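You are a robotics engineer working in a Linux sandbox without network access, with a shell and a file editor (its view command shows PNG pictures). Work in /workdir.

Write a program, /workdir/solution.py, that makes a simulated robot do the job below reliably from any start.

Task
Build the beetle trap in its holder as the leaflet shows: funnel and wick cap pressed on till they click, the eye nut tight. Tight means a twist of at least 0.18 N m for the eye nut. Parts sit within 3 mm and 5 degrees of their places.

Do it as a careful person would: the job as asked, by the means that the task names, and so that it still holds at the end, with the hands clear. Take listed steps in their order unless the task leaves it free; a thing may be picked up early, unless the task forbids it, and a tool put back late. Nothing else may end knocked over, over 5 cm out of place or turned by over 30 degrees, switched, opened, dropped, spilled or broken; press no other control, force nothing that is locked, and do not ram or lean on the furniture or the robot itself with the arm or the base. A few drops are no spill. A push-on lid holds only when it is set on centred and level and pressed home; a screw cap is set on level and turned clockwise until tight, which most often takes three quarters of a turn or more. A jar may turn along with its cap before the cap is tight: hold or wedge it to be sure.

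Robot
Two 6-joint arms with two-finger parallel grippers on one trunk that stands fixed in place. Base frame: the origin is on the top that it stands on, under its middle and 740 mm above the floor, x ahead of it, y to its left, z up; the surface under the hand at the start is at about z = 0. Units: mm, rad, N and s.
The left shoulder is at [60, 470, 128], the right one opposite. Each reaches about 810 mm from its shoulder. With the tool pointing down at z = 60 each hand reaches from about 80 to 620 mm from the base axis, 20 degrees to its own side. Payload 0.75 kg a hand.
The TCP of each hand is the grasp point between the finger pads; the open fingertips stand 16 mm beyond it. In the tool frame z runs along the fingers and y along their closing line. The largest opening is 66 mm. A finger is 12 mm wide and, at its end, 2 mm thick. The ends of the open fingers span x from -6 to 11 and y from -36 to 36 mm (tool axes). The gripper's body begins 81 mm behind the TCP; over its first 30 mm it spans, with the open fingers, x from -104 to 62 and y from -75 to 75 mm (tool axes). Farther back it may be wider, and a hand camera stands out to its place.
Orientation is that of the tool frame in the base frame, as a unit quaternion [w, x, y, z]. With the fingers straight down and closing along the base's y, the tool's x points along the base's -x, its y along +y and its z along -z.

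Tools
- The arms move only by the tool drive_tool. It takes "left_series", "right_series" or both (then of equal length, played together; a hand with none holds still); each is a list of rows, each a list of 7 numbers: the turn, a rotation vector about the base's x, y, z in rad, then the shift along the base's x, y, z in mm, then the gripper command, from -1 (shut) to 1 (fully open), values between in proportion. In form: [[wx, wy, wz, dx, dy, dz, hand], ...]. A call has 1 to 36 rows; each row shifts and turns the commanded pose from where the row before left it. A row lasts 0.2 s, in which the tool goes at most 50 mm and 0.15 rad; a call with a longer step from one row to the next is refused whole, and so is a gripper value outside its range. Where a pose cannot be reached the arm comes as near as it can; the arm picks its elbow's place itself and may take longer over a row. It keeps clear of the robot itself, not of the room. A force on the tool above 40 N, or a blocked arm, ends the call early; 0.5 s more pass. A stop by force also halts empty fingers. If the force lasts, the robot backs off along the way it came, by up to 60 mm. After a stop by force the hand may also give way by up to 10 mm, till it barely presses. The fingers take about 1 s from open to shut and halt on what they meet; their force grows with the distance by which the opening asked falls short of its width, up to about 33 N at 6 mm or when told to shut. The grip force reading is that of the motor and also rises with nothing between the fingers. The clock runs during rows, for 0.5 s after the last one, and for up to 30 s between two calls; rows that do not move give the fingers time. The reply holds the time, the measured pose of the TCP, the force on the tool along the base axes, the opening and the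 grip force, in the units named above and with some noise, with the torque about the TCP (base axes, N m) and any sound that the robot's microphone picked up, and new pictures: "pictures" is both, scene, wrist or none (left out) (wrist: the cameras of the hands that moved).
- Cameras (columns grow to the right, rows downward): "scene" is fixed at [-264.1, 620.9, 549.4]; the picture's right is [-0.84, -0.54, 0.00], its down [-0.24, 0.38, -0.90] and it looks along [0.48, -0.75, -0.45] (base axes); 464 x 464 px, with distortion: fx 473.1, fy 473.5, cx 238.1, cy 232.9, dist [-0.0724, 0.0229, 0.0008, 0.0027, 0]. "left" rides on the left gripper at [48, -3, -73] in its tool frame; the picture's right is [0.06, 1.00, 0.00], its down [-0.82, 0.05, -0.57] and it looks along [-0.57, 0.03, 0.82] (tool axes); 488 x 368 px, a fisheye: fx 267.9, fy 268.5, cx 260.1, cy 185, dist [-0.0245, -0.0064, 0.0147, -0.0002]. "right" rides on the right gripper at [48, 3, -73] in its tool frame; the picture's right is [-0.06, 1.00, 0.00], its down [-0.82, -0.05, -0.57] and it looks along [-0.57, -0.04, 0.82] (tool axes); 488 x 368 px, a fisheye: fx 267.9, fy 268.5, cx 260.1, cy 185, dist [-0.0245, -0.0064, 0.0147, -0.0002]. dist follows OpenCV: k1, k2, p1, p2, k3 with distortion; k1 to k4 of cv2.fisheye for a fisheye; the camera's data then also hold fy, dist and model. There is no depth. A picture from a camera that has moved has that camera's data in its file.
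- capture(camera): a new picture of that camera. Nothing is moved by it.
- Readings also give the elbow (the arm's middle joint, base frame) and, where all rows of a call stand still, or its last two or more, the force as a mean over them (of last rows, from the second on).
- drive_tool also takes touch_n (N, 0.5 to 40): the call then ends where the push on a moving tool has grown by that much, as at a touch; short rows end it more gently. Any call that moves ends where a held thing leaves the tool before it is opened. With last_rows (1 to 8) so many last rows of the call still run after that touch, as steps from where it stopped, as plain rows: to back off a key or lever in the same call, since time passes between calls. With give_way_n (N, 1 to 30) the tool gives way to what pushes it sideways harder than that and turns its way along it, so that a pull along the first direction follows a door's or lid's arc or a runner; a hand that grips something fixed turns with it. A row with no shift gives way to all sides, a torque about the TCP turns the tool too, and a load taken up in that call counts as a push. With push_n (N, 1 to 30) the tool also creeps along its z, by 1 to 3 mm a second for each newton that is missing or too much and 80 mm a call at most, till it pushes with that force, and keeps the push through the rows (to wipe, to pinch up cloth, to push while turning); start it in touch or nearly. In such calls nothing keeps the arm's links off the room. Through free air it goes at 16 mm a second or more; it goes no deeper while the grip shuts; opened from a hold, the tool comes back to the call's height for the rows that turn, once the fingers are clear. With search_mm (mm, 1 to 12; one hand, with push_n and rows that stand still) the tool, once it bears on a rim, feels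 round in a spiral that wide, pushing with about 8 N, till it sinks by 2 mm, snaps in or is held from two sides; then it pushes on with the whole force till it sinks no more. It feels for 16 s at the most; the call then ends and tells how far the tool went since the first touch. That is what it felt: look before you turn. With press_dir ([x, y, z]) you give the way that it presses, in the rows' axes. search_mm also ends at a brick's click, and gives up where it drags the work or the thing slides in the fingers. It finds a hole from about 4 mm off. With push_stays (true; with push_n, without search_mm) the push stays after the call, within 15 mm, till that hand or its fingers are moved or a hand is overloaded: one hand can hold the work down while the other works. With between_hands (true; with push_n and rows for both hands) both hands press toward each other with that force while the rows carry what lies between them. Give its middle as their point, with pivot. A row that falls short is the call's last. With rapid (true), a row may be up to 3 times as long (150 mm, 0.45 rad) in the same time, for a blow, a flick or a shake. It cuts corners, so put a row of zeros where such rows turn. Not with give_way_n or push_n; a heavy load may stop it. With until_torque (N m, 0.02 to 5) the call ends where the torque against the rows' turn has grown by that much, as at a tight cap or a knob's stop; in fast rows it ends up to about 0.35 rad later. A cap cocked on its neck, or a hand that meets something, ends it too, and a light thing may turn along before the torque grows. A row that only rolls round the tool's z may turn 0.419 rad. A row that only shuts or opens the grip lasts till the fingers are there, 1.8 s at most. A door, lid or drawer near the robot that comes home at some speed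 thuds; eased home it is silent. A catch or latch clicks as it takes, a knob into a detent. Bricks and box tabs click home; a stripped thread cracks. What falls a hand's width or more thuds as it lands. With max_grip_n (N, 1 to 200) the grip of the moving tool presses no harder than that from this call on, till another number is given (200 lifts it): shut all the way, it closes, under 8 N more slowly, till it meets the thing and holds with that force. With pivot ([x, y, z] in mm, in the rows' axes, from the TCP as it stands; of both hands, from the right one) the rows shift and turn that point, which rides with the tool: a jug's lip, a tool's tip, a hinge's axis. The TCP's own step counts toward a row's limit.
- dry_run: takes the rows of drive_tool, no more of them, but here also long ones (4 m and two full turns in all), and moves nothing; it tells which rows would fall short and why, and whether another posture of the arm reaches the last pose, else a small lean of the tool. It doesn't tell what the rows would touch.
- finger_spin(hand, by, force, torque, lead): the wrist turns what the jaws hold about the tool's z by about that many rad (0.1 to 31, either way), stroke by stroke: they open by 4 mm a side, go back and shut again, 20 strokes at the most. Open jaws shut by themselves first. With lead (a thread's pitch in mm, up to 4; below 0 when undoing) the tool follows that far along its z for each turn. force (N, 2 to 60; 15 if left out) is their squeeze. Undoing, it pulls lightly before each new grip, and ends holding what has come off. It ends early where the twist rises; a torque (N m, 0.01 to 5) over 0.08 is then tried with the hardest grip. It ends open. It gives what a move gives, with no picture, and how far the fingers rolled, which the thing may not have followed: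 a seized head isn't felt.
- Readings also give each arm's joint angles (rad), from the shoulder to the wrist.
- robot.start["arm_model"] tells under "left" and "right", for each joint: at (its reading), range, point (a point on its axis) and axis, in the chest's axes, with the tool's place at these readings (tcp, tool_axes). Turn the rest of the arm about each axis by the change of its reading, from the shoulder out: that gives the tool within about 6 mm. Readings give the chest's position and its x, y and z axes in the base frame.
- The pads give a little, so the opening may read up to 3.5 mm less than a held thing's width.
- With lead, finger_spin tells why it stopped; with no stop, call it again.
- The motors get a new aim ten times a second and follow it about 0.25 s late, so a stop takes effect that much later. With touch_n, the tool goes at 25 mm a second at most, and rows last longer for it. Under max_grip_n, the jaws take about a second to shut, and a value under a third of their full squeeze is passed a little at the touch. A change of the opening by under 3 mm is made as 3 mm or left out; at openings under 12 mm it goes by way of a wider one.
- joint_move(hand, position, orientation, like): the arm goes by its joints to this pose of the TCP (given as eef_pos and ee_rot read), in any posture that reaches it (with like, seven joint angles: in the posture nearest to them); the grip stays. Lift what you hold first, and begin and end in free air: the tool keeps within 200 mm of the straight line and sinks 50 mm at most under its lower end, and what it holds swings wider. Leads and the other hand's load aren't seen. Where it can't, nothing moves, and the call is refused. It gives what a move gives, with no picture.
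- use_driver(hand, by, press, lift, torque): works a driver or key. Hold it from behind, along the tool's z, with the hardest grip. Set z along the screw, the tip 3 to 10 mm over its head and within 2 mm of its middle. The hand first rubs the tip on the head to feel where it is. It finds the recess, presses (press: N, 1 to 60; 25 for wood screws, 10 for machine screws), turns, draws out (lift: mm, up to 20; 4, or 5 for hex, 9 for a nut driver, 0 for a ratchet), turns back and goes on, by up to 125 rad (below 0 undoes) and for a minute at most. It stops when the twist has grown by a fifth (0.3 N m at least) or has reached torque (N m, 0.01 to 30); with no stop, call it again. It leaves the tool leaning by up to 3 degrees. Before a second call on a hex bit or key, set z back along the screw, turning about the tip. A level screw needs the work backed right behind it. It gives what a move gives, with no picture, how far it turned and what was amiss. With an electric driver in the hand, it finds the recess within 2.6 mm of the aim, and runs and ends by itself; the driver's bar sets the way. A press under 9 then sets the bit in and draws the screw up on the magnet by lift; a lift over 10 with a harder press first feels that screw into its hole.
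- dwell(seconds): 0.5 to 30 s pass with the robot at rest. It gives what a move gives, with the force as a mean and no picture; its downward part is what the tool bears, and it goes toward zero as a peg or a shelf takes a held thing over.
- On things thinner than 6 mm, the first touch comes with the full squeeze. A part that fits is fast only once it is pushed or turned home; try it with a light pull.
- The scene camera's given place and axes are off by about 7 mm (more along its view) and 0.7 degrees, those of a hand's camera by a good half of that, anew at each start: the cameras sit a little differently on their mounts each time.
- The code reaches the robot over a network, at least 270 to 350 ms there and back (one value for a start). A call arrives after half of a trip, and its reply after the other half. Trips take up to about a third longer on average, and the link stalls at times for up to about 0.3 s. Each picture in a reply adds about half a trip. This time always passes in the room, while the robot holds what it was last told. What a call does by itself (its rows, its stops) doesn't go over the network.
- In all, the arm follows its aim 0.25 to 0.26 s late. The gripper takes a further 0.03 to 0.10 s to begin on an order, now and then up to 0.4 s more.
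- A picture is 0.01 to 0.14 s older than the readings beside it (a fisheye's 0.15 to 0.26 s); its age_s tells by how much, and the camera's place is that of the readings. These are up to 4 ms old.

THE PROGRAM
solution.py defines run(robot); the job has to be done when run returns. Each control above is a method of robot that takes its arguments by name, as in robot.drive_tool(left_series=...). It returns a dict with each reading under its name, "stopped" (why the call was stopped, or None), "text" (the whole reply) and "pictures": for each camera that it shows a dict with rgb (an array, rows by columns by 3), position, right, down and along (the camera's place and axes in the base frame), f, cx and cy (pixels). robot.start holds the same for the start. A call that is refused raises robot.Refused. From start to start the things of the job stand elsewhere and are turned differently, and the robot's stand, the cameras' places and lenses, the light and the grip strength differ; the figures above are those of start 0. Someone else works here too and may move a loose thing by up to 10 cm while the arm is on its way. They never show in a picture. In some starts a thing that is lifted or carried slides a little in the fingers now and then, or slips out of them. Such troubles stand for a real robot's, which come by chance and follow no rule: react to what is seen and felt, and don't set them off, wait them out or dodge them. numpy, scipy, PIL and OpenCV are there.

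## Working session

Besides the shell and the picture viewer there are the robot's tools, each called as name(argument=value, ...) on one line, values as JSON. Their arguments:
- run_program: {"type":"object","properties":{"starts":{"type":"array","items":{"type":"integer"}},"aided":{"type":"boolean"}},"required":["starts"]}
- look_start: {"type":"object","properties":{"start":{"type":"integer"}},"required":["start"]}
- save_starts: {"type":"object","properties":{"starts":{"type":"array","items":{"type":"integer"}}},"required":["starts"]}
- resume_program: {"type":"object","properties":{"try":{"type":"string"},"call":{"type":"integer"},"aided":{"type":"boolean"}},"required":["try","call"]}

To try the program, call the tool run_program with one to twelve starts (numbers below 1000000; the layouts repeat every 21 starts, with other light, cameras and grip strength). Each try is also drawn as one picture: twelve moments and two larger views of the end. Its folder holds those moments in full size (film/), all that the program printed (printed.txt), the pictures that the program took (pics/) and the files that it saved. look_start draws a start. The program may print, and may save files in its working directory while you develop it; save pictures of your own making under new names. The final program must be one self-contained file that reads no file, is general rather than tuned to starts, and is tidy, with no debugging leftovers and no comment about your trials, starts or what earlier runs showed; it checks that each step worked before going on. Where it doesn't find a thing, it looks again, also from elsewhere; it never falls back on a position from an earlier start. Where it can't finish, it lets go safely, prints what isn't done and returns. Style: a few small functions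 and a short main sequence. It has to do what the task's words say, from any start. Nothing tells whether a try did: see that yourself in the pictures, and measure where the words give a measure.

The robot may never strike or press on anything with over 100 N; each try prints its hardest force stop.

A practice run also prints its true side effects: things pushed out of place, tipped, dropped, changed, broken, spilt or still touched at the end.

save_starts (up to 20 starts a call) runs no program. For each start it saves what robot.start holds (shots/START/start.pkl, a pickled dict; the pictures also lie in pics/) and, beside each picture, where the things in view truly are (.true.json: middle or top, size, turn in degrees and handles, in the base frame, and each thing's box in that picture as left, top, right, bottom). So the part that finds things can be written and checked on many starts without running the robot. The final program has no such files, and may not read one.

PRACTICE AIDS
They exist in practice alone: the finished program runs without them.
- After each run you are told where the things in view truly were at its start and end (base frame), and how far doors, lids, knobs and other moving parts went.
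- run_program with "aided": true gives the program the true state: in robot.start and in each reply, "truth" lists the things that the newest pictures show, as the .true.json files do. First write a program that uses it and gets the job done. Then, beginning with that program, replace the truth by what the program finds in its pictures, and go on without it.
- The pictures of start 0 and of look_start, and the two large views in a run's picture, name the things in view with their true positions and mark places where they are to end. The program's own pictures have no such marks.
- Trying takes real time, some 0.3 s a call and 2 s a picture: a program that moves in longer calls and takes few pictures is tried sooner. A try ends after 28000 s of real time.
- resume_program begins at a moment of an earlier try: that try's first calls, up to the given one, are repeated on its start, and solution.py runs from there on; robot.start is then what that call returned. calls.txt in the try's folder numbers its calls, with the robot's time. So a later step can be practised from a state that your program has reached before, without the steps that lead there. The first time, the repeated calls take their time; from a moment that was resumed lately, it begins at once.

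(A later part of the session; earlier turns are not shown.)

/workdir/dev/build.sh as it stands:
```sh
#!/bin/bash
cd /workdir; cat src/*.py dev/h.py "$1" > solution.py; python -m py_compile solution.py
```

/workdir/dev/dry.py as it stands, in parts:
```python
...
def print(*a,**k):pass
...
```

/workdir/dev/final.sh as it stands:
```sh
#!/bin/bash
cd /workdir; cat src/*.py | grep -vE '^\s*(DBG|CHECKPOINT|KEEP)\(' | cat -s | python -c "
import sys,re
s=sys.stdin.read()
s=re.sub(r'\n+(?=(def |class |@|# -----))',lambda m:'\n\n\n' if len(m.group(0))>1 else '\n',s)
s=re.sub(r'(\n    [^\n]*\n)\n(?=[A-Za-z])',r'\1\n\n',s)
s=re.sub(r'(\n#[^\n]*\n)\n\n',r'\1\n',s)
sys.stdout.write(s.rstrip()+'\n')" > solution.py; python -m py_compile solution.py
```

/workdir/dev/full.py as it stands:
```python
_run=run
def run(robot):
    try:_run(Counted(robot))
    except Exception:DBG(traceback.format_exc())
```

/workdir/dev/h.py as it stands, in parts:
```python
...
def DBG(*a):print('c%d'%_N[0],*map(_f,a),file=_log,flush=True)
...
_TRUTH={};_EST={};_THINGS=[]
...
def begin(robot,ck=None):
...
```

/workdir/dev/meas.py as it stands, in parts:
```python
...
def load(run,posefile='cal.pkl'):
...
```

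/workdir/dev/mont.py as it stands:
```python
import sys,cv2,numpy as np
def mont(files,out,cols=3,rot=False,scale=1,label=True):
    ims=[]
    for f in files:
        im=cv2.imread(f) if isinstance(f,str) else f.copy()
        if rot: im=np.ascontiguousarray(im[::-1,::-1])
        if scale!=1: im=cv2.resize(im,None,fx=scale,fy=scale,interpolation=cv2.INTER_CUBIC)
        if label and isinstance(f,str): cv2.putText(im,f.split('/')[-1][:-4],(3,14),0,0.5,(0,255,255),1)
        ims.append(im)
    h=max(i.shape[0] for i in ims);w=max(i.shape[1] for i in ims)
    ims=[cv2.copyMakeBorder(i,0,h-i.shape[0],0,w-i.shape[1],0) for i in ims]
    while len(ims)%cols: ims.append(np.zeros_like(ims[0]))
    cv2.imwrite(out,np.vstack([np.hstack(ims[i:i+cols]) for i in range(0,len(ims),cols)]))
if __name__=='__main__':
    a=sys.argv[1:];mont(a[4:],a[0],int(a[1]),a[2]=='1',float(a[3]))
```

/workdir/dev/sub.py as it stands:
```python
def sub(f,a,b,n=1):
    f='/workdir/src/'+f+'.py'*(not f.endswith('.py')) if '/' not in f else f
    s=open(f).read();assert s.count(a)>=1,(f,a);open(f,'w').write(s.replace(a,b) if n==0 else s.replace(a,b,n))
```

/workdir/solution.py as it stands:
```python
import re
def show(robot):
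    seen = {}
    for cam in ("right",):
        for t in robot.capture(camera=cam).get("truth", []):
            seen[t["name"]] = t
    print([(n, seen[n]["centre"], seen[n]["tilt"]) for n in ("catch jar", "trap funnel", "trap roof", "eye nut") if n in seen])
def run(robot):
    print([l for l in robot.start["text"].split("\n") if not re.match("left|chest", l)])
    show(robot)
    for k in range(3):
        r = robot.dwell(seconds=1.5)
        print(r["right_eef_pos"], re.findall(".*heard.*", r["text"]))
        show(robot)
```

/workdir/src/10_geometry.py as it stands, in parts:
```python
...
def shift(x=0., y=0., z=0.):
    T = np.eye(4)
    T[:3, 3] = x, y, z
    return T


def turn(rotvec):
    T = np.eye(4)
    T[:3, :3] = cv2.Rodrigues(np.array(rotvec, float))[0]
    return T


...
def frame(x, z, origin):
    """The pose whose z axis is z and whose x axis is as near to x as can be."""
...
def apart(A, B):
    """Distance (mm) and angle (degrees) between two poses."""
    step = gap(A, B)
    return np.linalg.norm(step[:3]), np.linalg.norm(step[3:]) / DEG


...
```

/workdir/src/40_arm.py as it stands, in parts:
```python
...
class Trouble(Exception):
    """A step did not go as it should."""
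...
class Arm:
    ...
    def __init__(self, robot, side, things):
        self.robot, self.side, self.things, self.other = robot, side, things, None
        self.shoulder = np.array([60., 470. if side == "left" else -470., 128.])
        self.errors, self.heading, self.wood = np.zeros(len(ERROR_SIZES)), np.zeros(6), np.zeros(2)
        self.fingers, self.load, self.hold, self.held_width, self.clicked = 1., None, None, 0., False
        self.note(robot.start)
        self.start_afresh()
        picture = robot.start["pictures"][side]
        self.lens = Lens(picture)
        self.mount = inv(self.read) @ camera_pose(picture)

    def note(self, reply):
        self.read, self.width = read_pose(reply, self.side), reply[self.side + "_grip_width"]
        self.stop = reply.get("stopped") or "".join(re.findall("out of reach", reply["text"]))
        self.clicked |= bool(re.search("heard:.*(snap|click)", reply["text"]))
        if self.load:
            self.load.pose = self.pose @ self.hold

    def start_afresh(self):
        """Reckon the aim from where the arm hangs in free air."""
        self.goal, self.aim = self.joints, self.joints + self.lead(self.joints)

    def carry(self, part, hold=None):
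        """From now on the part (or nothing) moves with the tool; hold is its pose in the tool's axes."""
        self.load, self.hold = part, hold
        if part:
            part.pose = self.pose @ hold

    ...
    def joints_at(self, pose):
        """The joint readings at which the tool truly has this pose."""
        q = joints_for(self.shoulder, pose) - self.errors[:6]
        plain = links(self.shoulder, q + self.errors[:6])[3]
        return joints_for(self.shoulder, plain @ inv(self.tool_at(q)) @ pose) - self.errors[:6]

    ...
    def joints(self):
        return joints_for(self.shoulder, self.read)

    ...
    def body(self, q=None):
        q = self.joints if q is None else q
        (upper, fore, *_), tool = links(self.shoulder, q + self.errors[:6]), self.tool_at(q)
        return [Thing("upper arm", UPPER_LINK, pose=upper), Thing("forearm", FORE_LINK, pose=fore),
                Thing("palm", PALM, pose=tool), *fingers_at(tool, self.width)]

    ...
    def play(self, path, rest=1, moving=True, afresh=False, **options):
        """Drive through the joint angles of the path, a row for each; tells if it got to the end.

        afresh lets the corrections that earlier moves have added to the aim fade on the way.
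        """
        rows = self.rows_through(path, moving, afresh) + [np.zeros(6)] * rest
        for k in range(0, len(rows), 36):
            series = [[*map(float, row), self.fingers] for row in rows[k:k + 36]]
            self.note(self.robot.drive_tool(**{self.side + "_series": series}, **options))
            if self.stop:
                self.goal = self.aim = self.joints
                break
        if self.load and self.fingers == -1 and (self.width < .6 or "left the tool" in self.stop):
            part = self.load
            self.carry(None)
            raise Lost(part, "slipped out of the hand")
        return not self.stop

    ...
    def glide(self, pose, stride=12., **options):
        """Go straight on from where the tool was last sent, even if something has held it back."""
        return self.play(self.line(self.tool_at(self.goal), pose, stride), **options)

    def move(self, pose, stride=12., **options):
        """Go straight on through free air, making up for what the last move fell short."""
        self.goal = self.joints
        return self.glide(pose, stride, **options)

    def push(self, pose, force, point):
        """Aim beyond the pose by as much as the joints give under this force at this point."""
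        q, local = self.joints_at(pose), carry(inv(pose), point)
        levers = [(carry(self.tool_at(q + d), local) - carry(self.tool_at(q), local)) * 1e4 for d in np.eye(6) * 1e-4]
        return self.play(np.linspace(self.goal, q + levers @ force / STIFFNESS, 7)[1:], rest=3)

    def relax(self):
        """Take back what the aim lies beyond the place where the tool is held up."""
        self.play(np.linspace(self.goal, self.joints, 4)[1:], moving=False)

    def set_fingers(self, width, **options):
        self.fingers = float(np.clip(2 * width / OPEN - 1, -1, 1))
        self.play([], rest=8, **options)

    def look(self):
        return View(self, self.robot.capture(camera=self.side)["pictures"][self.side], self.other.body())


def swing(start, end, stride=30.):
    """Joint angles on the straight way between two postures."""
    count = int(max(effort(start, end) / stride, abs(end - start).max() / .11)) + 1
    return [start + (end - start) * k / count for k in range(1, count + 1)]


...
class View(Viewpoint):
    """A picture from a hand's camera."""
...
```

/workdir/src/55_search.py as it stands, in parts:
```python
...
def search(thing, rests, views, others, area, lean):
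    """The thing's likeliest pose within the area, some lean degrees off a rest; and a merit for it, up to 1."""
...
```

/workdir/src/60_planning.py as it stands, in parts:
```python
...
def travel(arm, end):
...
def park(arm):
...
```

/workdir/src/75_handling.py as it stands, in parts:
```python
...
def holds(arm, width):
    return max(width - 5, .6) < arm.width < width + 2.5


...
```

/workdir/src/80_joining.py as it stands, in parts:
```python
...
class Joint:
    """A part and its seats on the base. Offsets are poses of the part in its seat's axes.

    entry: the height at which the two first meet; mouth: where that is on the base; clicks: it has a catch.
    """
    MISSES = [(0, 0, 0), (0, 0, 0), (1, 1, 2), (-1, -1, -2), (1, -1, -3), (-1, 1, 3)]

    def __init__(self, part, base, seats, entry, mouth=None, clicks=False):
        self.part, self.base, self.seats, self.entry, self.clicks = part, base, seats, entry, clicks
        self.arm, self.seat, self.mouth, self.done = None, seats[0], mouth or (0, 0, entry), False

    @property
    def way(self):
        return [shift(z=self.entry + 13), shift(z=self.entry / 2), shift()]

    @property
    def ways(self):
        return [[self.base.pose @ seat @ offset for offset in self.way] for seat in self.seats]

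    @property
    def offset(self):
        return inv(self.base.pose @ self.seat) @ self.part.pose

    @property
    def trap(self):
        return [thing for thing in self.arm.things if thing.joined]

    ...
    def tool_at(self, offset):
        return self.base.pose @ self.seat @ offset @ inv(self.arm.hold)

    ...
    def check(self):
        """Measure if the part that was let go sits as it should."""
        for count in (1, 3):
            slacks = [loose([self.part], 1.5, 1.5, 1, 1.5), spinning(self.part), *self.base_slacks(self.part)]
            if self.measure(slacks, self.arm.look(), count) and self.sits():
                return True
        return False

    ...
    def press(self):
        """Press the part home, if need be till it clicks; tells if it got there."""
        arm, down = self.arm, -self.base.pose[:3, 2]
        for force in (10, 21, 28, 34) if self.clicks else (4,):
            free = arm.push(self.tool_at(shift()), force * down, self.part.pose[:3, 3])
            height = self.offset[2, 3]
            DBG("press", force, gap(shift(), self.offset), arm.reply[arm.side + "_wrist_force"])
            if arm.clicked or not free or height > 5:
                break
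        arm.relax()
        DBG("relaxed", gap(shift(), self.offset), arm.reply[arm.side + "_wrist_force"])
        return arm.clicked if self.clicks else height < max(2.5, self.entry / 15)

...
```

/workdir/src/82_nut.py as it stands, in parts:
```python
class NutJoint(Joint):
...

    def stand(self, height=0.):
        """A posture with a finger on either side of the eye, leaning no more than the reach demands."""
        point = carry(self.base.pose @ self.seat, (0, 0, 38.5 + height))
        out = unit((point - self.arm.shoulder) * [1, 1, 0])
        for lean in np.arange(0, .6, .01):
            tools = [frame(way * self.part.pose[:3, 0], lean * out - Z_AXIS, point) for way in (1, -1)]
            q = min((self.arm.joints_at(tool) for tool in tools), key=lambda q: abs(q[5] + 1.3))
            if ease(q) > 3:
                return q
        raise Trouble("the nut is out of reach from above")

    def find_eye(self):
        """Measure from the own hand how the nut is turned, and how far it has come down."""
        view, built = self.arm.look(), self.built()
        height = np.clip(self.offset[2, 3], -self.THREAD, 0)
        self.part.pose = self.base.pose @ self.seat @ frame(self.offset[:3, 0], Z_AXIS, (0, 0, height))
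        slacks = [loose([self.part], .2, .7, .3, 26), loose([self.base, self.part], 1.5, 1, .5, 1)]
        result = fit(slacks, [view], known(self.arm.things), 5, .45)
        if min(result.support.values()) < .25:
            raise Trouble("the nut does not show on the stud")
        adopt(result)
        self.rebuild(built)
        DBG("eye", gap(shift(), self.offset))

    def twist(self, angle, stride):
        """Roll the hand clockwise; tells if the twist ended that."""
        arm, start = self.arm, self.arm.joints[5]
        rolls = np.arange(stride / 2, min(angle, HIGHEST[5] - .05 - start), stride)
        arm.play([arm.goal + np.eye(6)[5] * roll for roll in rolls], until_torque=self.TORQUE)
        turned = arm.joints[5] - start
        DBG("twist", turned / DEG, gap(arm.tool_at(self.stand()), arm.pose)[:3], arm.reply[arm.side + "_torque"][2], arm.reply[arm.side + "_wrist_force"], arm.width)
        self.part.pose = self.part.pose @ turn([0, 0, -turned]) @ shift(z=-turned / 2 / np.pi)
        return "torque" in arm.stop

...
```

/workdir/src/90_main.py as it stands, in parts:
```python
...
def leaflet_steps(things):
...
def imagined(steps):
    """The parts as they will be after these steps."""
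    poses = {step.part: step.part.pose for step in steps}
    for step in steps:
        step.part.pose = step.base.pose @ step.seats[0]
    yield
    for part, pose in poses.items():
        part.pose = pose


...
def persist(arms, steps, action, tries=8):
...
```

```bash
cd /workdir/dev; python - <<'E'
from sub import sub
sub('40_arm','''        self.fingers, self.load, self.hold, self.held_width, self.clicked = 1., None, None, 0., False
''','''        self.fingers, self.load, self.hold, self.held_width = 1., None, None, 0.
        self.clicked = self.popped = False
''')
sub('40_arm','''    def note(self, reply):
''','''    def listen(self, reply):
        """A catch snaps or clicks as it takes, and pops as it comes undone."""
        for sound in re.findall("snap|click|pop", "".join(re.findall("heard:.*", reply["text"]))):
            self.clicked, self.popped = sound != "pop", self.popped or sound == "pop"

    def note(self, reply):
''')
sub('40_arm','''        self.clicked |= bool(re.search("heard:.*(snap|click)", reply["text"]))
''','''        self.listen(reply)
''')
sub('40_arm','''                self.goal = self.aim = self.joints
''','''                self.start_afresh()
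''')
sub('40_arm','''"""Reckon the aim from where the arm hangs in free air."""''','''"""Reckon the aim from where the arm stands."""''')
sub('40_arm','''    def push(self''','''    def settle(self, q):
        """Go to a posture close by, making up little by little for what the soft joints fall short of it."""
        for _ in range(6):
            self.goal = (self.goal + self.joints) / 2
            self.play(swing(self.goal, q), moving=False)
            DBG("settle", gap(self.tool_at(q), self.pose))
            if apart(self.tool_at(q), self.pose)[0] < 2.5:
                break

    def push(self''')
sub('40_arm','''        return View(self, self.robot.capture(camera=self.side)["pictures"][self.side], self.other.body())''','''        reply = self.robot.capture(camera=self.side)
        self.listen(reply)
        return View(self, reply["pictures"][self.side], self.other.body())''')
sub('80_joining','''    MISSES =''','''    FORCES = 10, 21, 28, 34
    MISSES =''')
sub('80_joining','for force in (10, 21, 28, 34) if','for force in self.FORCES if')
sub('80_joining','if arm.clicked or not free or height > 5','if arm.clicked and not arm.popped or not free or height > 5')
s=open('../src/82_nut.py').read()
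a=s.index('    def stand');b=s.index('        out = unit')
s=s[:a]+'''    @property
    def height(self):
        return np.clip(self.offset[2, 3], -self.THREAD, 0)

    def stand(self, above=0.):
        """A posture with a finger on either side of the eye, leaning no more than the reach demands."""
        point = carry(self.base.pose @ self.seat, (0, 0, 42 + self.height + above))
'''+s[b:]
s=s.replace("q = min((self.arm.joints_at(tool) for tool in tools), key=lambda q: abs(q[5] + 1.3))","q = min(map(self.arm.joints_at, tools), key=lambda q: abs(q[5] + 1.15) + abs(q[5] - self.arm.goal[5]) / 10)")
s=s.replace('''        height = np.clip(self.offset[2, 3], -self.THREAD, 0)
        self.part.pose = self.base.pose @ self.seat @ frame(self.offset[:3, 0], Z_AXIS, (0, 0, height))''','''        self.part.pose = self.base.pose @ self.seat @ frame(self.offset[:3, 0], Z_AXIS, (0, 0, self.height))''')
a=s.index('    def twist')
s=s[:a]+'''    def come_down(self):
        park(self.arm.other)
        self.arm.fingers = 1.
        travel(self.arm, self.stand(42))
        for above in (28, 14, 2):
            self.arm.move(self.arm.tool_at(self.stand(above)))
        self.find_eye()

    def go_up(self):
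        for above in (10, 25, 45):
            self.arm.move(self.arm.tool_at(self.stand(above)))

    def grip(self):
        self.arm.settle(self.stand())
        self.arm.set_fingers(0., max_grip_n=200)
        DBG("grip", self.arm.width, gap(self.arm.tool_at(self.stand()), self.arm.pose), self.arm.reply[self.arm.side + "_torque"][2], self.arm.reply[self.arm.side + "_wrist_force"])
        return holds(self.arm, self.EYE)

    def release(self):
        """Open wide only at the right height: a fingertip that rests on the nut's body would drag the trap over."""
        arm = self.arm
        arm.set_fingers(arm.width + 12)
        arm.settle(np.r_[self.stand()[:5], arm.goal[5]])
        arm.set_fingers(OPEN)
        arm.play(swing(arm.goal, self.stand()), moving=False)

    def twist(self, angle, stride):
        """Roll the hand clockwise; tells if the twist ended that."""
        arm, start = self.arm, self.arm.joints[5]
        rolls = np.arange(stride / 2, angle, stride)
        arm.play([arm.goal + np.eye(6)[5] * roll for roll in rolls], until_torque=self.TORQUE)
        turned = arm.joints[5] - start
        DBG("twist", turned / DEG, gap(arm.tool_at(self.stand()), arm.pose)[:3], arm.reply[arm.side + "_torque"][2], arm.reply[arm.side + "_wrist_force"], arm.width)
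        self.part.pose = self.part.pose @ turn([0, 0, -turned]) @ shift(z=-turned / 2 / np.pi)
        return "torque" in arm.stop

    def stroke(self):
        """Grip the eye, turn it, let go and roll back; tells if it is tight, which takes two stops by the twist."""
        tight = self.grip() and self.twist(min(np.pi, 1.7 - self.arm.goal[5]), .09) and self.twist(.6, .03)
        self.release()
        self.find_eye()
        return tight

    def finish(self, arms):
        self.arm = min(arms, key=lambda arm: np.linalg.norm(arm.shoulder - self.part.middle))
        self.come_down()
        tight = any(self.stroke() for _ in range(20))
        self.go_up()
        if not (tight and self.check() and self.height < -1.5):
            raise Trouble("the nut is not tight")

    def press_funnel(self):
        """A funnel that has popped off its catch is pressed home again by the nut's eye."""
        arm = self.arm
        self.come_down()
        held, tool, arm.clicked = self.grip(), arm.pose, False
        for force in self.FORCES if held else ():
            arm.popped = arm.other.popped = False
            if not arm.push(tool, -force * Z_AXIS, self.part.middle) or arm.clicked:
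                break
        DBG("pressed again", arm.clicked, gap(tool, arm.pose), arm.reply[arm.side + "_wrist_force"])
        arm.relax()
        self.release()
        self.go_up()
        if arm.popped or arm.other.popped:
            raise Trouble("the funnel is off its catch")
'''
open('../src/82_nut.py','w').write(s)
sub('90_main','''    for step in steps:
        persist(arms, steps, functools.partial(step.make, arms))
''','''    nut_step = next(step for step in steps if isinstance(step, NutJoint))
    for step in steps:
        persist(arms, steps, functools.partial(step.make, arms))
        if nut_step.done and any(arm.popped for arm in arms):
            persist(arms, steps, nut_step.press_funnel)
''')
E
cat > res4.py <<'E'
def run(robot):
    """from the roof checkpoint; the trap is pulled aside once, so that the funnel pops"""
    try:
        ck=open('/workdir/dev/ck.txt').read().split()[0]
        arms,things=begin(robot,ck);steps=leaflet_steps(things);nut=steps[8];n=[0];old=nut.release
        def release():
            n[0]+=1;a=nut.arm
            if n[0]==3:
                p=a.pose
                for d in (18,24,30,36):
                    if not a.popped:a.glide(shift(y=-d)@p,3.)
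                a.glide(p,3.)
            old()
        nut.release=release
        for step in steps[8:]:
            persist(arms,steps,functools.partial(step.make,arms))
            DBG('truth',[(k,_TRUTH[k][1][0]['centre']) for k in ('trap roof','eye nut')])
            if any(arm.popped for arm in arms):persist(arms,steps,nut.press_funnel)
    except Exception:DBG(traceback.format_exc())
E
echo 063_start207/ck_roof.pkl > ck.txt; grep "CHECKPOINT roof" ../runs/063_start207/dbg.txt; cd ..; python -c "
import pickle;s=pickle.load(open('shots/213/start.pkl','rb'));print(s.keys())"; dev/build.sh dev/res4.py
```

```text
c378 CHECKPOINT roof t=1120 real=1468 cpu=188
dict_keys(['stopped', 'text', 't', 'left_eef_pos', 'left_ee_rot', 'left_wrist_force', 'left_torque', 'left_grip_width', 'left_gripper_force', 'left_joint angles', 'left_elbow', 'right_eef_pos', 'right_ee_rot', 'right_wrist_force', 'right_torque', 'right_grip_width', 'right_gripper_force', 'right_joint angles', 'right_elbow', 'chest position', 'chest axes', 'pictures', 'arm_model'])
```

resume_program(try="063_start207", call=378, aided=true)

```text
start 207: the program ran to its end; ended at 1543 s after 133 calls; force stops 0; side effects: none; picture: runs/069_start207/film.png
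truly, at the start (base frame, mm): catch jar middle [126.0, 5.0, 38.0], turned 122.0 degrees; drain strainer middle [205.0, -320.0, 29.0], turned 94.0 degrees; trap fin middle [351.0, 167.0, 70.0], turned -14.0 degrees; trap fin middle [340.0, 124.0, 70.0], turned -14.0 degrees; trap fin middle [329.0, 80.0, 70.0], turned -14.0 degrees; trap fin middle [318.0, 36.0, 70.0], turned -14.0 degrees; trap roof middle [441.0, -538.0, 12.0], turned -144.0 degrees; lure vial middle [355.0, -116.0, 30.0], turned -28.0 degrees; trap funnel middle [325.0, -361.0, 77.0], turned -100.0 degrees; eye nut middle [189.0, -390.0, 8.0], turned 140.0 degrees; wick cap middle [-1.0, -329.0, 10.0], turned -48.0 degrees; fin rack middle [311.0, 108.0, 22.0], turned -104.0 degrees
truly, at the end (base frame, mm): trap fin middle [241.0, -100.0, 180.0], turned 88.0 degrees; trap fin middle [280.0, -141.0, 180.0], turned -3.0 degrees; trap roof middle [240.0, -140.0, 248.0], turned -92.0 degrees; lure vial middle [355.0, -116.0, 30.0], turned -28.0 degrees; trap funnel middle [240.0, -140.0, 175.0], turned -2.0 degrees; eye nut middle [240.0, -140.0, 286.0], turned -169.0 degrees; wick cap middle [-1.0, -329.0, 10.0], turned -48.0 degrees; fin rack middle [311.0, 107.0, 22.0], turned -104.0 degrees; trap leaflet middle [565.0, -63.0, 133.0], turned -91.0 degrees
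```

```bash
cd /workdir; d=$(ls -dt runs/*_start207 | head -1); grep -vE "follow|#[0-9]+ (sight|recheck|watch)" $d/dbg.txt | cut -c1-105 | head -150
```

```text
c378 moves nut ('right', 75)
c386 take [-1.1 -0.8 0.4 -0.1 -0.1 -0.2]
c387 grip nut 18.00 20.00 32.90
c397 measured nut [1.5 -0.5 21.5 0.3 -0.4 -0.3]
c402 press 4 [1.3 1.2 1.2 0.2 -0.1 -0.3] [2.8 1.6 9.7]
c403 relaxed [0.8 1.1 1.2 0.2 -0.2 -0.6] [6.7 2.6 4.7]
c409 #3 check nut 57 66 [0.0 0.8 0.3 -0.2 -0.5 -0.6] E<-2 -2 -1 t0 y-1> E<-2 -2 -1 t0 y-0> 4s
c409 measured nut [0.1 0.4 1.0 0.3 -0.0 -1.3]
c415 #4 find_eye nut 49 83 [-0.2 -0.2 0.1 0.1 -0.1 -1.5] E<-2 -2 -2 t0 y-3> E<-2 -2 -0 t0 y-0> 0s
c415 eye [0.0 0.0 -0.3 0.0 -0.0 -2.6]
c416 settle [-0.6 -0.1 0.2 0.0 0.0 -0.0]
c417 grip 2.50 [-0.5 -0.3 0.4 0.1 -0.1 -0.2] 0.01 [3.6 5.9 2.6]
c418 twist 177.45 [-0.4 0.6 -0.1] 0.10 [3.8 4.0 1.1] 2.50
c420 settle [-0.8 0.3 0.3 0.4 -0.6 -0.1]
c423 #5 find_eye nut 57 84 [0.4 0.4 0.2 -0.1 0.3 -0.5] E<-2 -1 -2 t0 y-1> E<-2 -0 -0 t0 y-1> 0s
c423 eye [0.0 0.1 -0.9 0.1 0.0 -179.0]
c424 settle [-2.5 -0.8 0.0 0.3 -0.2 0.4]
c425 settle [-1.9 -1.5 1.4 0.3 -0.1 0.1]
c426 settle [-0.9 -1.7 3.2 0.6 -0.3 0.0]
c427 settle [-0.6 -1.1 2.1 -0.1 0.1 -0.2]
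c428 grip 3.20 [0.2 -0.9 2.0 -0.2 -0.0 -0.2] 0.00 [-2.1 -4.5 -0.9]
c429 twist 64.06 [0.3 -0.2 1.7] 0.07 [-3.4 -6.4 0.8] 3.00
c431 settle [0.5 -0.2 1.9 -0.2 0.1 0.1]
c434 #6 find_eye nut 51 84 [-1.0 -0.4 0.1 0.1 -0.4 -2.4] E<-3 -1 -2 t0 y-3> E<-3 -1 -0 t0 y0> 0s
c434 eye [0.0 -0.1 -1.1 0.0 0.1 114.4]
c435 settle [2.3 0.3 0.8 -0.0 0.1 -0.0]
c436 grip 5.00 [2.0 0.7 -0.2 -0.1 0.2 0.1] -0.05 [4.0 6.8 7.8]
c437 twist 177.45 [1.0 0.5 -0.4] 0.08 [-0.1 0.6 -0.5] 5.00
c440 SOUND heard: pop
c443 settle [1.6 2.3 -1.8 -0.5 -0.1 0.2]
c444 settle [1.5 2.1 -2.3 -0.6 -0.0 0.2]
c445 settle [1.2 2.2 -4.3 -0.8 0.2 -0.1]
c446 settle [1.1 2.5 -5.5 -0.9 0.2 -0.1]
c447 settle [-0.0 2.2 -3.9 -0.4 0.4 -0.1]
c448 settle [-0.3 0.7 -1.5 -0.1 0.1 -0.1]
c451 #7 find_eye nut 53 81 [-0.4 0.7 0.2 -0.1 -0.0 -0.9] E<-3 -1 -3 t0 y-2> E<-3 -1 -1 t0 y0> 0s
c451 eye [-0.1 -0.0 -2.0 -0.0 0.1 -64.0]
c452 settle [0.9 -2.5 0.6 0.3 0.2 0.1]
c453 settle [0.0 -2.0 0.7 0.3 0.2 0.1]
c454 grip 3.00 [-0.7 -2.7 2.0 0.2 0.1 0.1] 0.06 [-2.0 -4.2 -0.5]
c455 twist 177.82 [0.2 -1.7 2.2] 0.05 [4.7 6.2 5.1] 3.00
c457 settle [-1.3 -0.9 2.8 0.3 -0.4 0.2]
c458 settle [-1.1 -1.2 2.6 0.4 -0.3 0.2]
c459 settle [-1.1 -1.2 2.6 0.4 -0.3 0.2]
c460 settle [-1.0 -1.3 2.6 0.4 -0.3 -0.0]
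c461 settle [-0.8 -1.1 1.7 0.2 0.1 -0.2]
c464 #8 find_eye nut 55 81 [-0.2 -0.3 0.4 -0.0 -0.1 -0.9] E<-3 -0 -3 t0 y-1> E<-3 -2 -0 t0 y1> 0s
c464 eye [-0.1 -0.1 -2.5 0.0 -0.0 117.8]
c465 settle [0.4 -1.0 1.3 0.3 0.4 0.1]
c466 grip 2.80 [0.6 -1.1 1.3 0.1 0.4 0.1] 0.05 [-2.0 -3.4 0.8]
c467 twist 178.05 [0.7 -0.1 1.1] 0.09 [-2.7 -5.5 -0.1] 2.80
c469 settle [0.9 0.5 0.7 0.1 -0.3 -0.1]
c472 #9 find_eye nut 50 79 [0.0 -0.4 0.5 0.0 -0.0 -0.9] E<-3 -1 -2 t0 y-2> E<-3 -1 0 t0 y1> 0s
c472 eye [0.1 -0.1 -2.7 0.0 -0.0 -60.6]
c473 settle [1.3 0.2 -0.4 0.0 -0.1 0.3]
c474 grip 5.00 [1.4 0.4 -1.2 0.0 -0.1 0.3] 0.02 [2.1 4.4 6.8]
c475 twist 177.75 [0.7 0.2 -1.1] 0.07 [-1.6 -4.4 -0.6] 5.00
c477 settle [0.1 0.6 -0.7 -0.2 0.0 0.3]
c480 #10 find_eye nut 48 84 [0.0 -0.1 0.2 0.0 0.0 2.5] E<-3 -1 -2 t0 y-1> E<-3 -1 0 t0 y1> 0s
c480 eye [-0.0 -0.1 -3.0 0.0 0.0 124.5]
c481 settle [-0.2 -0.2 -1.8 -0.4 0.4 -0.1]
c482 grip 5.00 [0.6 -0.8 -1.7 -0.4 0.2 -0.2] 0.02 [-3.2 -5.2 -2.0]
c483 twist 177.06 [0.5 -0.3 -1.7] 0.07 [-2.1 -5.9 -2.4] 5.00
c485 settle [0.8 -0.5 -1.2 -0.5 -0.1 0.2]
c488 #11 find_eye nut 46 84 [0.1 0.0 0.1 0.0 0.0 1.2] E<-3 -1 -1 t0 y-2> E<-3 -1 0 t0 y1> 0s
c488 eye [-0.0 -0.1 -3.4 -0.1 0.0 -51.2]
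c489 settle [0.2 1.2 -1.6 -0.1 0.2 0.1]
c490 grip 4.50 [0.2 0.8 -1.8 -0.2 0.2 0.1] -0.03 [1.2 3.4 1.1]
c491 twist 177.66 [0.1 -1.2 -1.4] 0.06 [-1.2 -4.1 -0.6] 4.50
c493 settle [-0.8 0.1 -1.7 -0.5 0.1 0.2]
c496 #12 find_eye nut 55 84 [0.1 -0.1 -0.2 0.0 0.0 2.8] E<-3 -1 -2 t0 y-2> E<-3 -1 0 t0 y0> 0s
c496 eye [-0.1 0.0 -3.8 0.0 0.0 134.5]
c497 settle [-0.3 0.8 -1.7 -0.1 0.3 0.2]
c498 grip 4.50 [0.3 0.6 -1.8 -0.1 0.4 0.2] -0.02 [1.3 2.6 0.1]
c499 STOPPED stopped in row 31 (right hand): the torque grew by the amount asked; the commanded pose is n
c499 twist 151.12 [0.6 1.0 -1.4] -0.05 [-1.0 -2.2 -0.2] 2.80
c500 STOPPED stopped in row 4 (right hand): the torque grew by the amount asked; the commanded pose is no
c500 twist 1.31 [0.5 1.1 -1.4] 0.00 [-0.5 -1.6 0.1] 2.80
c502 settle [0.2 1.4 -1.1 0.0 0.0 0.3]
c505 #13 find_eye nut 51 84 [0.2 0.1 -0.6 0.0 -0.1 -0.4] E<-3 -1 -2 t0 y-2> E<-3 -1 0 t0 y-0> 0s
c505 eye [-0.1 -0.2 -4.0 -0.0 0.1 -18.6]
c511 #14 check nut 60 69 [0.5 -0.1 1.0 0.4 0.0 0.7] E<-2 -1 -1 t0 y-1> E<-2 -2 -0 t0 y-0> 3s
c511 measured nut [-0.2 -0.5 -2.8 -0.3 0.5 -17.9]
c511 Traceback (most recent call last):
    return a.ndim
           ^^^^^^
AttributeError: 'list' object has no attribute 'ndim'

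During handling of the above exception, another exception occurred:

Traceback (most recent call last):
  File "solution.py", line 2273, in run
    DBG('truth',[(k,_TRUTH[k][1][0]['centre']) for k in ('trap roof','eye nut')])
    ~~~^^^^^^^^^^^^^^^^^^^^^^^^^^^^^^^^^^^^^^^^^^^^^^^^^^^^^^^^^^^^^^^^^^^^^^^^^^
  File "solution.py", line 2153, in DBG
    def DBG(*a):print('c%d'%_N[0],*map(_f,a),file=_log,flush=True)
                ~~~~~^^^^^^^^^^^^^^^^^^^^^^^^^^^^^^^^^^^^^^^^^^^^^
  File "solution.py", line 2150, in _f
    if isinstance(a,(np.ndarray,list,tuple)) and np.ndim(a)==1 and not any(isinstance(x,str) for x in a):
                                                 ~~~~~~~^^^
ValueError: setting an array element with a sequence. The requested array has an inhomogeneous shape afte
```

```bash
cd /workdir; sed -i "s/DBG('truth',\[(k,_TRUTH\[k\]\[1\]\[0\]\['centre'\]) for k in ('trap roof','eye nut')\])/DBG('truth',*[_TRUTH[k][1][0]['centre'] for k in ('trap roof','eye nut')])/" dev/res4.py; grep truth dev/res4.py; dev/build.sh dev/res4.py
```

```text
            DBG('truth',*[_TRUTH[k][1][0]['centre'] for k in ('trap roof','eye nut')])
```

resume_program(try="063_start207", call=378, aided=true)

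```text
start 207: the program ran to its end; ended at 1788 s after 210 calls; force stops 0; side effects: none; picture: runs/070_start207/film.png
truly, at the start (base frame, mm): catch jar middle [126.0, 5.0, 38.0], turned 122.0 degrees; drain strainer middle [205.0, -320.0, 29.0], turned 94.0 degrees; trap fin middle [351.0, 167.0, 70.0], turned -14.0 degrees; trap fin middle [340.0, 124.0, 70.0], turned -14.0 degrees; trap fin middle [329.0, 80.0, 70.0], turned -14.0 degrees; trap fin middle [318.0, 36.0, 70.0], turned -14.0 degrees; trap roof middle [441.0, -538.0, 12.0], turned -144.0 degrees; lure vial middle [355.0, -116.0, 30.0], turned -28.0 degrees; trap funnel middle [325.0, -361.0, 77.0], turned -100.0 degrees; eye nut middle [189.0, -390.0, 8.0], turned 140.0 degrees; wick cap middle [-1.0, -329.0, 10.0], turned -48.0 degrees; fin rack middle [311.0, 108.0, 22.0], turned -104.0 degrees
truly, at the end (base frame, mm): trap fin middle [200.0, -138.0, 179.0], turned 177.0 degrees; trap fin middle [242.0, -100.0, 179.0], turned 88.0 degrees; trap roof middle [240.0, -140.0, 247.0], turned -92.0 degrees; lure vial middle [210.0, -169.0, 237.0], turned -53.0 degrees; trap funnel middle [240.0, -140.0, 174.0], turned -2.0 degrees; eye nut middle [240.0, -140.0, 284.0], turned -169.0 degrees; wick cap middle [210.0, -169.0, 267.0], turned -110.0 degrees; fin rack middle [311.0, 107.0, 22.0], turned -104.0 degrees; trap leaflet middle [565.0, -63.0, 133.0], turned -91.0 degrees
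```

```bash
cd /workdir; d=$(ls -dt runs/*_start207 | head -1); grep -vE "settle|#[0-9]+ (sight|recheck|watch|find_eye)| eye " $d/dbg.txt | cut -c1-105 | tail -n +8 | head -90
```

```text
c401 follow [0.0 0.0 3.0] [0.5 0.4 0.2 0.1 -0.2 0.1]
c402 press 4 [0.6 -0.0 0.9 -0.0 -0.1 0.2] [3.4 -0.7 11.6]
c403 relaxed [0.7 -0.0 1.0 0.0 -0.2 0.1] [1.5 -2.2 3.3]
c409 #3 check nut 56 74 [-0.4 -0.1 0.1 0.2 -0.8 0.2] E<-3 -2 -1 t0 y-1> E<-3 -1 -1 t0 y0> 4s
c409 measured nut [-0.0 -0.3 1.1 0.1 0.3 -0.0]
c418 grip 4.50 [0.6 -0.0 -0.2 0.3 -0.2 0.0] 0.03 [5.9 10.5 4.8]
c419 twist 177.92 [-0.1 0.8 0.2] 0.07 [6.6 9.0 8.1] 2.80
c430 grip 3.00 [0.6 -0.4 0.9 0.2 -0.2 -0.1] 0.03 [-4.6 -10.2 -2.7]
c431 twist 64.06 [0.7 -0.1 0.8] 0.02 [-1.3 -3.5 -0.6] 3.00
c438 grip 2.80 [0.7 1.2 0.6 -0.1 0.4 0.1] 0.01 [0.4 1.6 8.1]
c439 twist 177.93 [1.8 1.2 -0.2] 0.07 [2.6 1.6 4.0] 2.80
c442 SOUND heard: pop
c452 grip 5.00 [0.1 -0.9 -2.2 -0.5 0.7 0.3] 0.01 [-3.3 -8.1 -1.4]
c453 twist 177.79 [0.8 1.5 -2.4] 0.05 [0.3 -0.9 0.5] 5.00
c462 grip 5.00 [0.8 0.4 -1.9 -0.4 0.3 0.1] 0.01 [-1.7 -2.5 -1.0]
c463 twist 177.98 [0.6 1.7 -1.5] 0.07 [2.6 4.0 0.5] 5.00
c470 grip 3.00 [0.2 -0.4 0.5 -0.1 0.3 -0.1] 0.00 [-1.4 -1.5 0.4]
c471 twist 177.62 [0.6 0.7 0.2] 0.04 [3.2 3.7 -0.6] 3.00
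c478 grip 3.20 [-0.1 -0.7 2.1 0.1 0.0 0.2] 0.06 [1.3 2.3 0.8]
c479 twist 177.76 [1.0 0.5 1.3] 0.06 [4.2 4.2 2.6] 3.20
c486 grip 3.50 [-0.1 -2.1 1.3 -0.1 0.2 0.4] 0.01 [-3.0 -6.7 -2.1]
c487 twist 177.72 [0.4 0.7 0.9] 0.06 [2.7 5.1 2.8] 3.50
c494 grip 3.00 [-1.0 -1.3 1.2 -0.1 0.3 -0.0] 0.03 [-1.9 -3.9 -0.6]
c495 STOPPED stopped in row 30 (right hand): the torque grew by the amount asked; the commanded pose is n
c495 twist 147.14 [0.8 0.9 0.1] -0.08 [-0.7 -1.5 -0.6] 3.00
c496 STOPPED stopped in row 4 (right hand): the torque grew by the amount asked; the commanded pose is no
c496 twist 1.17 [0.7 0.9 0.1] -0.01 [-1.6 -1.6 -1.1] 3.00
c507 #14 check nut 62 66 [0.4 -0.1 0.8 0.5 -0.1 0.6] E<-2 -2 -1 t1 y-1> E<-2 -2 0 t0 y0> 0s
c507 measured nut [0.1 -0.4 -2.9 -0.5 0.6 -18.4]
c507 truth [240.0 -140.0 248.0] [240.0 -140.0 286.0]
c515 grip 2.80 [0.3 -0.3 0.3 0.1 0.0 0.6] 0.11 [3.7 7.4 4.7]
c518 SOUND heard: snap
c518 pressed again True [-0.2 -0.4 -1.7 -0.2 0.2 0.3] [-6.4 -9.4 14.3]
c526 moves vial ('right', 30)
c532 take [0.2 0.2 -0.3 0.3 -0.2 0.1]
c533 grip vial 24.50 26.00 32.90
c542 measured vial [-0.8 0.2 54.9 1.5 1.4 0.0]
c543 follow [0.0 0.0 50.0] [0.6 0.0 1.2 0.7 0.1 0.2]
c544 follow [0.0 0.0 47.0] [-0.5 -1.3 0.4 -0.5 -0.1 -0.2]
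c545 follow [0.0 0.0 44.0] [-0.8 1.1 -0.2 0.1 -0.1 0.4]
c546 follow [0.0 0.0 34.0] [-0.2 0.2 -0.7 -0.3 0.4 -0.0]
c547 follow [0.0 0.0 24.0] [-0.2 0.0 -0.8 0.1 0.3 -0.4]
c548 follow [0.0 0.0 14.0] [0.8 -0.0 1.3 -0.0 -0.1 -0.0]
c549 follow [0.0 0.0 4.0] [0.6 -0.5 -0.7 -0.2 -0.2 0.1]
c550 press 4 [0.1 -0.3 0.0 0.3 -0.2 0.1] [4.9 2.8 14.1]
c551 relaxed [-0.4 0.6 0.5 0.5 -0.1 0.1] [1.9 1.7 9.0]
c557 #18 check vial 42 73 [1.2 -0.1 -1.7 0.7 0.0 0.1] E<-2 -1 -2 t1 y0> E<-1 -2 -0 t0 y0> 1s
c557 measured vial [0.4 0.8 -1.2 1.0 -0.3 -0.1]
c557 truth [240.0 -140.0 247.0] [240.0 -140.0 284.0]
c557 moves cap ('right', 0)
c565 take [-0.1 -0.5 -0.3 -0.1 -0.3 0.3]
c566 grip cap 20.80 22.00 33.00
c575 measured cap [-0.3 1.4 22.2 0.5 -0.0 0.1]
c576 follow [0.0 0.0 19.0] [0.1 0.3 0.0 -0.0 -0.2 0.2]
c577 follow [0.0 0.0 16.0] [-0.8 -0.1 0.2 -0.1 0.1 -0.3]
c578 follow [0.0 0.0 13.0] [-0.4 0.2 -0.1 -0.1 0.2 -0.1]
c579 follow [0.0 0.0 3.0] [0.2 1.2 0.3 -0.1 0.2 0.0]
c580 press 10 [1.2 0.7 0.6 -0.2 -0.2 0.1] [2.1 2.6 17.6]
c581 SOUND heard: snap
c581 press 21 [1.0 0.8 -0.4 -0.1 -0.1 0.0] [0.5 2.7 26.0]
c582 relaxed [1.2 0.8 -0.3 -0.1 -0.1 0.0] [0.3 2.4 9.9]
c588 #21 check cap 71 49 [1.1 1.1 0.9 0.2 -0.4 -0.0] E<-2 -1 -0 t0 y0> E<-2 -0 -1 t0 y0> 0s
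c588 measured cap [0.4 0.4 0.7 -0.2 0.2 -0.0]
c588 truth [240.0 -140.0 247.0] [240.0 -140.0 284.0]
```

```bash
cd /workdir/dev; ls ../runs/064_start215/pics/*.png | wc -l; python - <<'E'
import cv2,glob,numpy as np
from mont import mont
fs=sorted(glob.glob('../runs/064_start215/pics/*.png'),key=lambda f:int(f.split('/')[-1].split('_')[0]))
print(*[f.split('/')[-1][:-4] for f in fs[-75:]])
fs=fs[-68:-50]+fs[-14:-2]
mont(fs,'../m.png',6,True,.55)
E
```

```text
172
510_left 515_right 525_right 527_left 529_left 540_right 543_left 550_right 552_left 554_left 564_right 566_left 576_right 578_left 581_left 591_right 594_left 603_right 606_left 608_left 618_right 620_left 627_right 629_left 631_left 637_right 640_left 643_right 645_left 647_left 657_right 660_left 670_right 673_left 676_left 686_right 688_left 695_right 697_left 701_left 712_right 717_left 726_right 728_left 730_left 740_right 742_left 752_right 754_left 756_left 766_right 768_left 775_right 777_left 779_left 785_right 787_left 791_right 793_left 796_left 806_right 808_left 820_right 827_right 837_right 839_left 841_left 854_right 856_left 861_right 872_right 874_left 876_left 886_right 889_left
```

View /workdir/m.png

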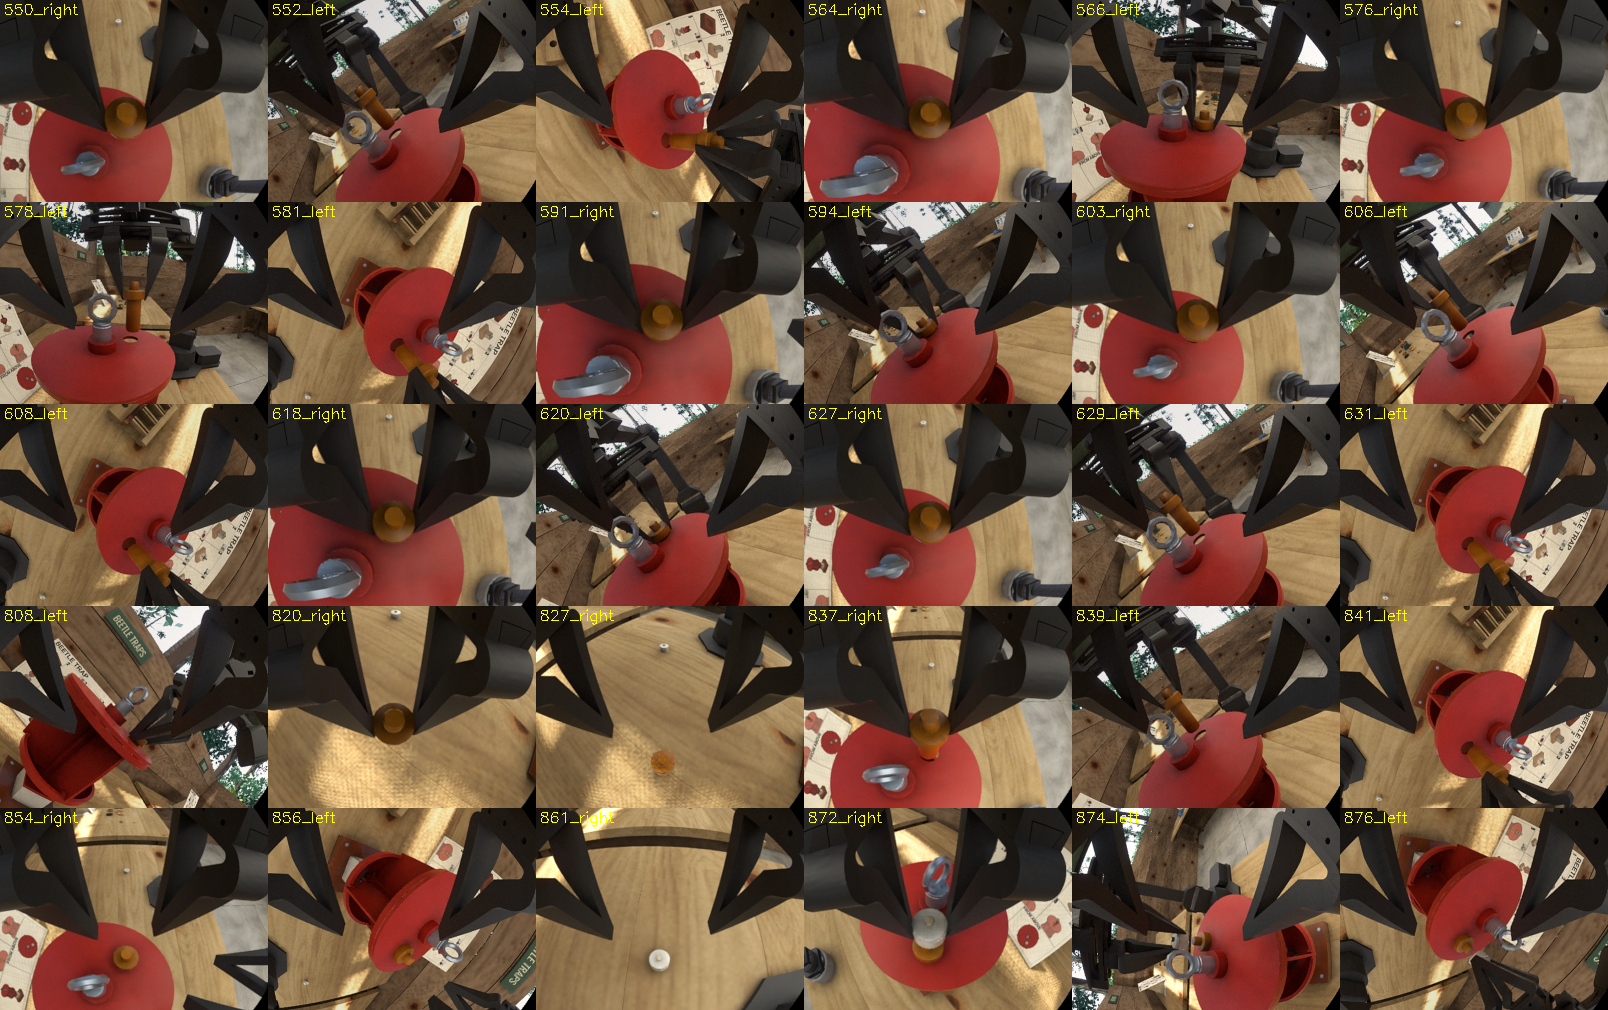

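```bash
cd /workdir/dev; python - <<'E'
import cv2,glob,numpy as np
from mont import mont
ims=[]
for n,(x,y) in {'566_left':(1205-1072,115),'578_left':(133,290-202),'594_left':(925-804,325-202),'606_left':(1440-1340,297-202),'620_left':(657-536,525-404),'839_left':(1172-1072,700-606)}.items():
    im=cv2.imread(f'../runs/064_start215/pics/{n}.png')[::-1,::-1];x=int(x/.55);y=int(y/.55)
    im=cv2.resize(im[y-50:y+50,x-50:x+50],None,fx=4,fy=4,interpolation=cv2.INTER_CUBIC);im=(255*(im/255)**.55).astype(np.uint8);cv2.putText(im,n,(3,14),0,.5,(0,255,255),1);ims.append(im)
mont(ims,'../m.png',3)
E
awk '{d=$2-p;p=$2; if($1>480&&$1<560) printf "%s%s:%.1f ", $1, ($4=="capture"?"C":""), d; if($4=="capture"&&$1>480&&$1<560) printf "\n"}' ../runs/064_start215/calls.txt | head -14
```

```text
481:2.2 482:2.6 483:1.7 484C:0.4 
485:9.0 486:3.1 487C:0.3 
488:6.2 489:1.9 490:2.0 491:2.0 492:1.8 493:1.6 494C:0.4 
495:3.0 496C:0.4 
497:8.3 498C:0.4 
499:8.6 500:1.5 501:1.5 502:2.0 503:2.3 504:2.3 505:1.9 506:2.7 507:1.7 508C:0.3 
509:7.1 510C:0.3 
511:7.0 512:1.7 513:1.9 514:1.9 515:1.8 516:1.9 517:1.9 518:1.2 519C:0.4 
520:2.5 521C:0.4 
522:8.4 523:2.7 524C:0.3 
525:8.6 526:1.6 527:1.5 528:2.2 529:2.3 530:2.0 531:2.3 532:2.6 533:1.7 534C:0.4 
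535:8.9 536:1.2 537C:0.4 
538:6.5 539:1.7 540:1.9 541:2.0 542:1.9 543:1.8 544:1.9 545:1.6 546C:0.4 
547:2.9 548C:0.3 
```

View /workdir/m.png

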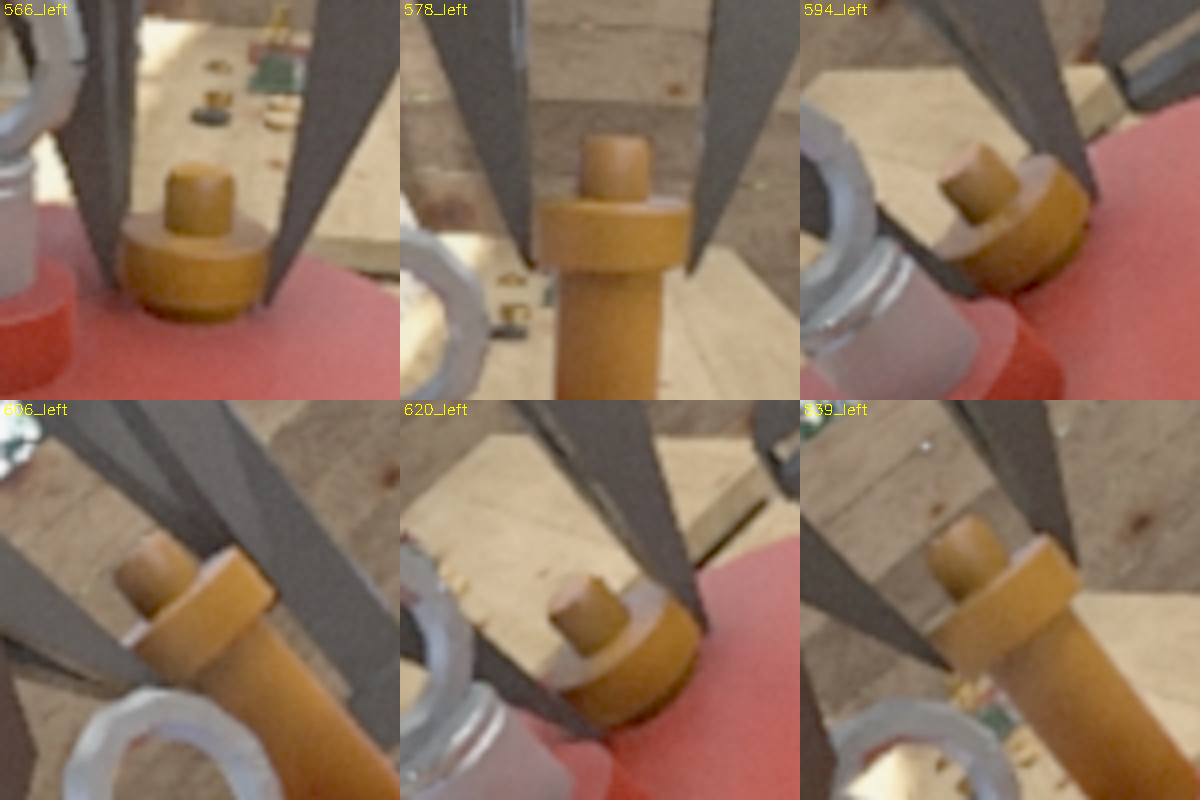

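```bash
cd /workdir/dev; python - <<'E'
from sub import sub
sub('80_joining','self.entry / 15','self.entry / 10')
E
cd ..; dev/final.sh; awk 'length>120' solution.py; cp solution.py /tmp/final_v4.py; dev/build.sh dev/full.py
```

```text
(no output)
```

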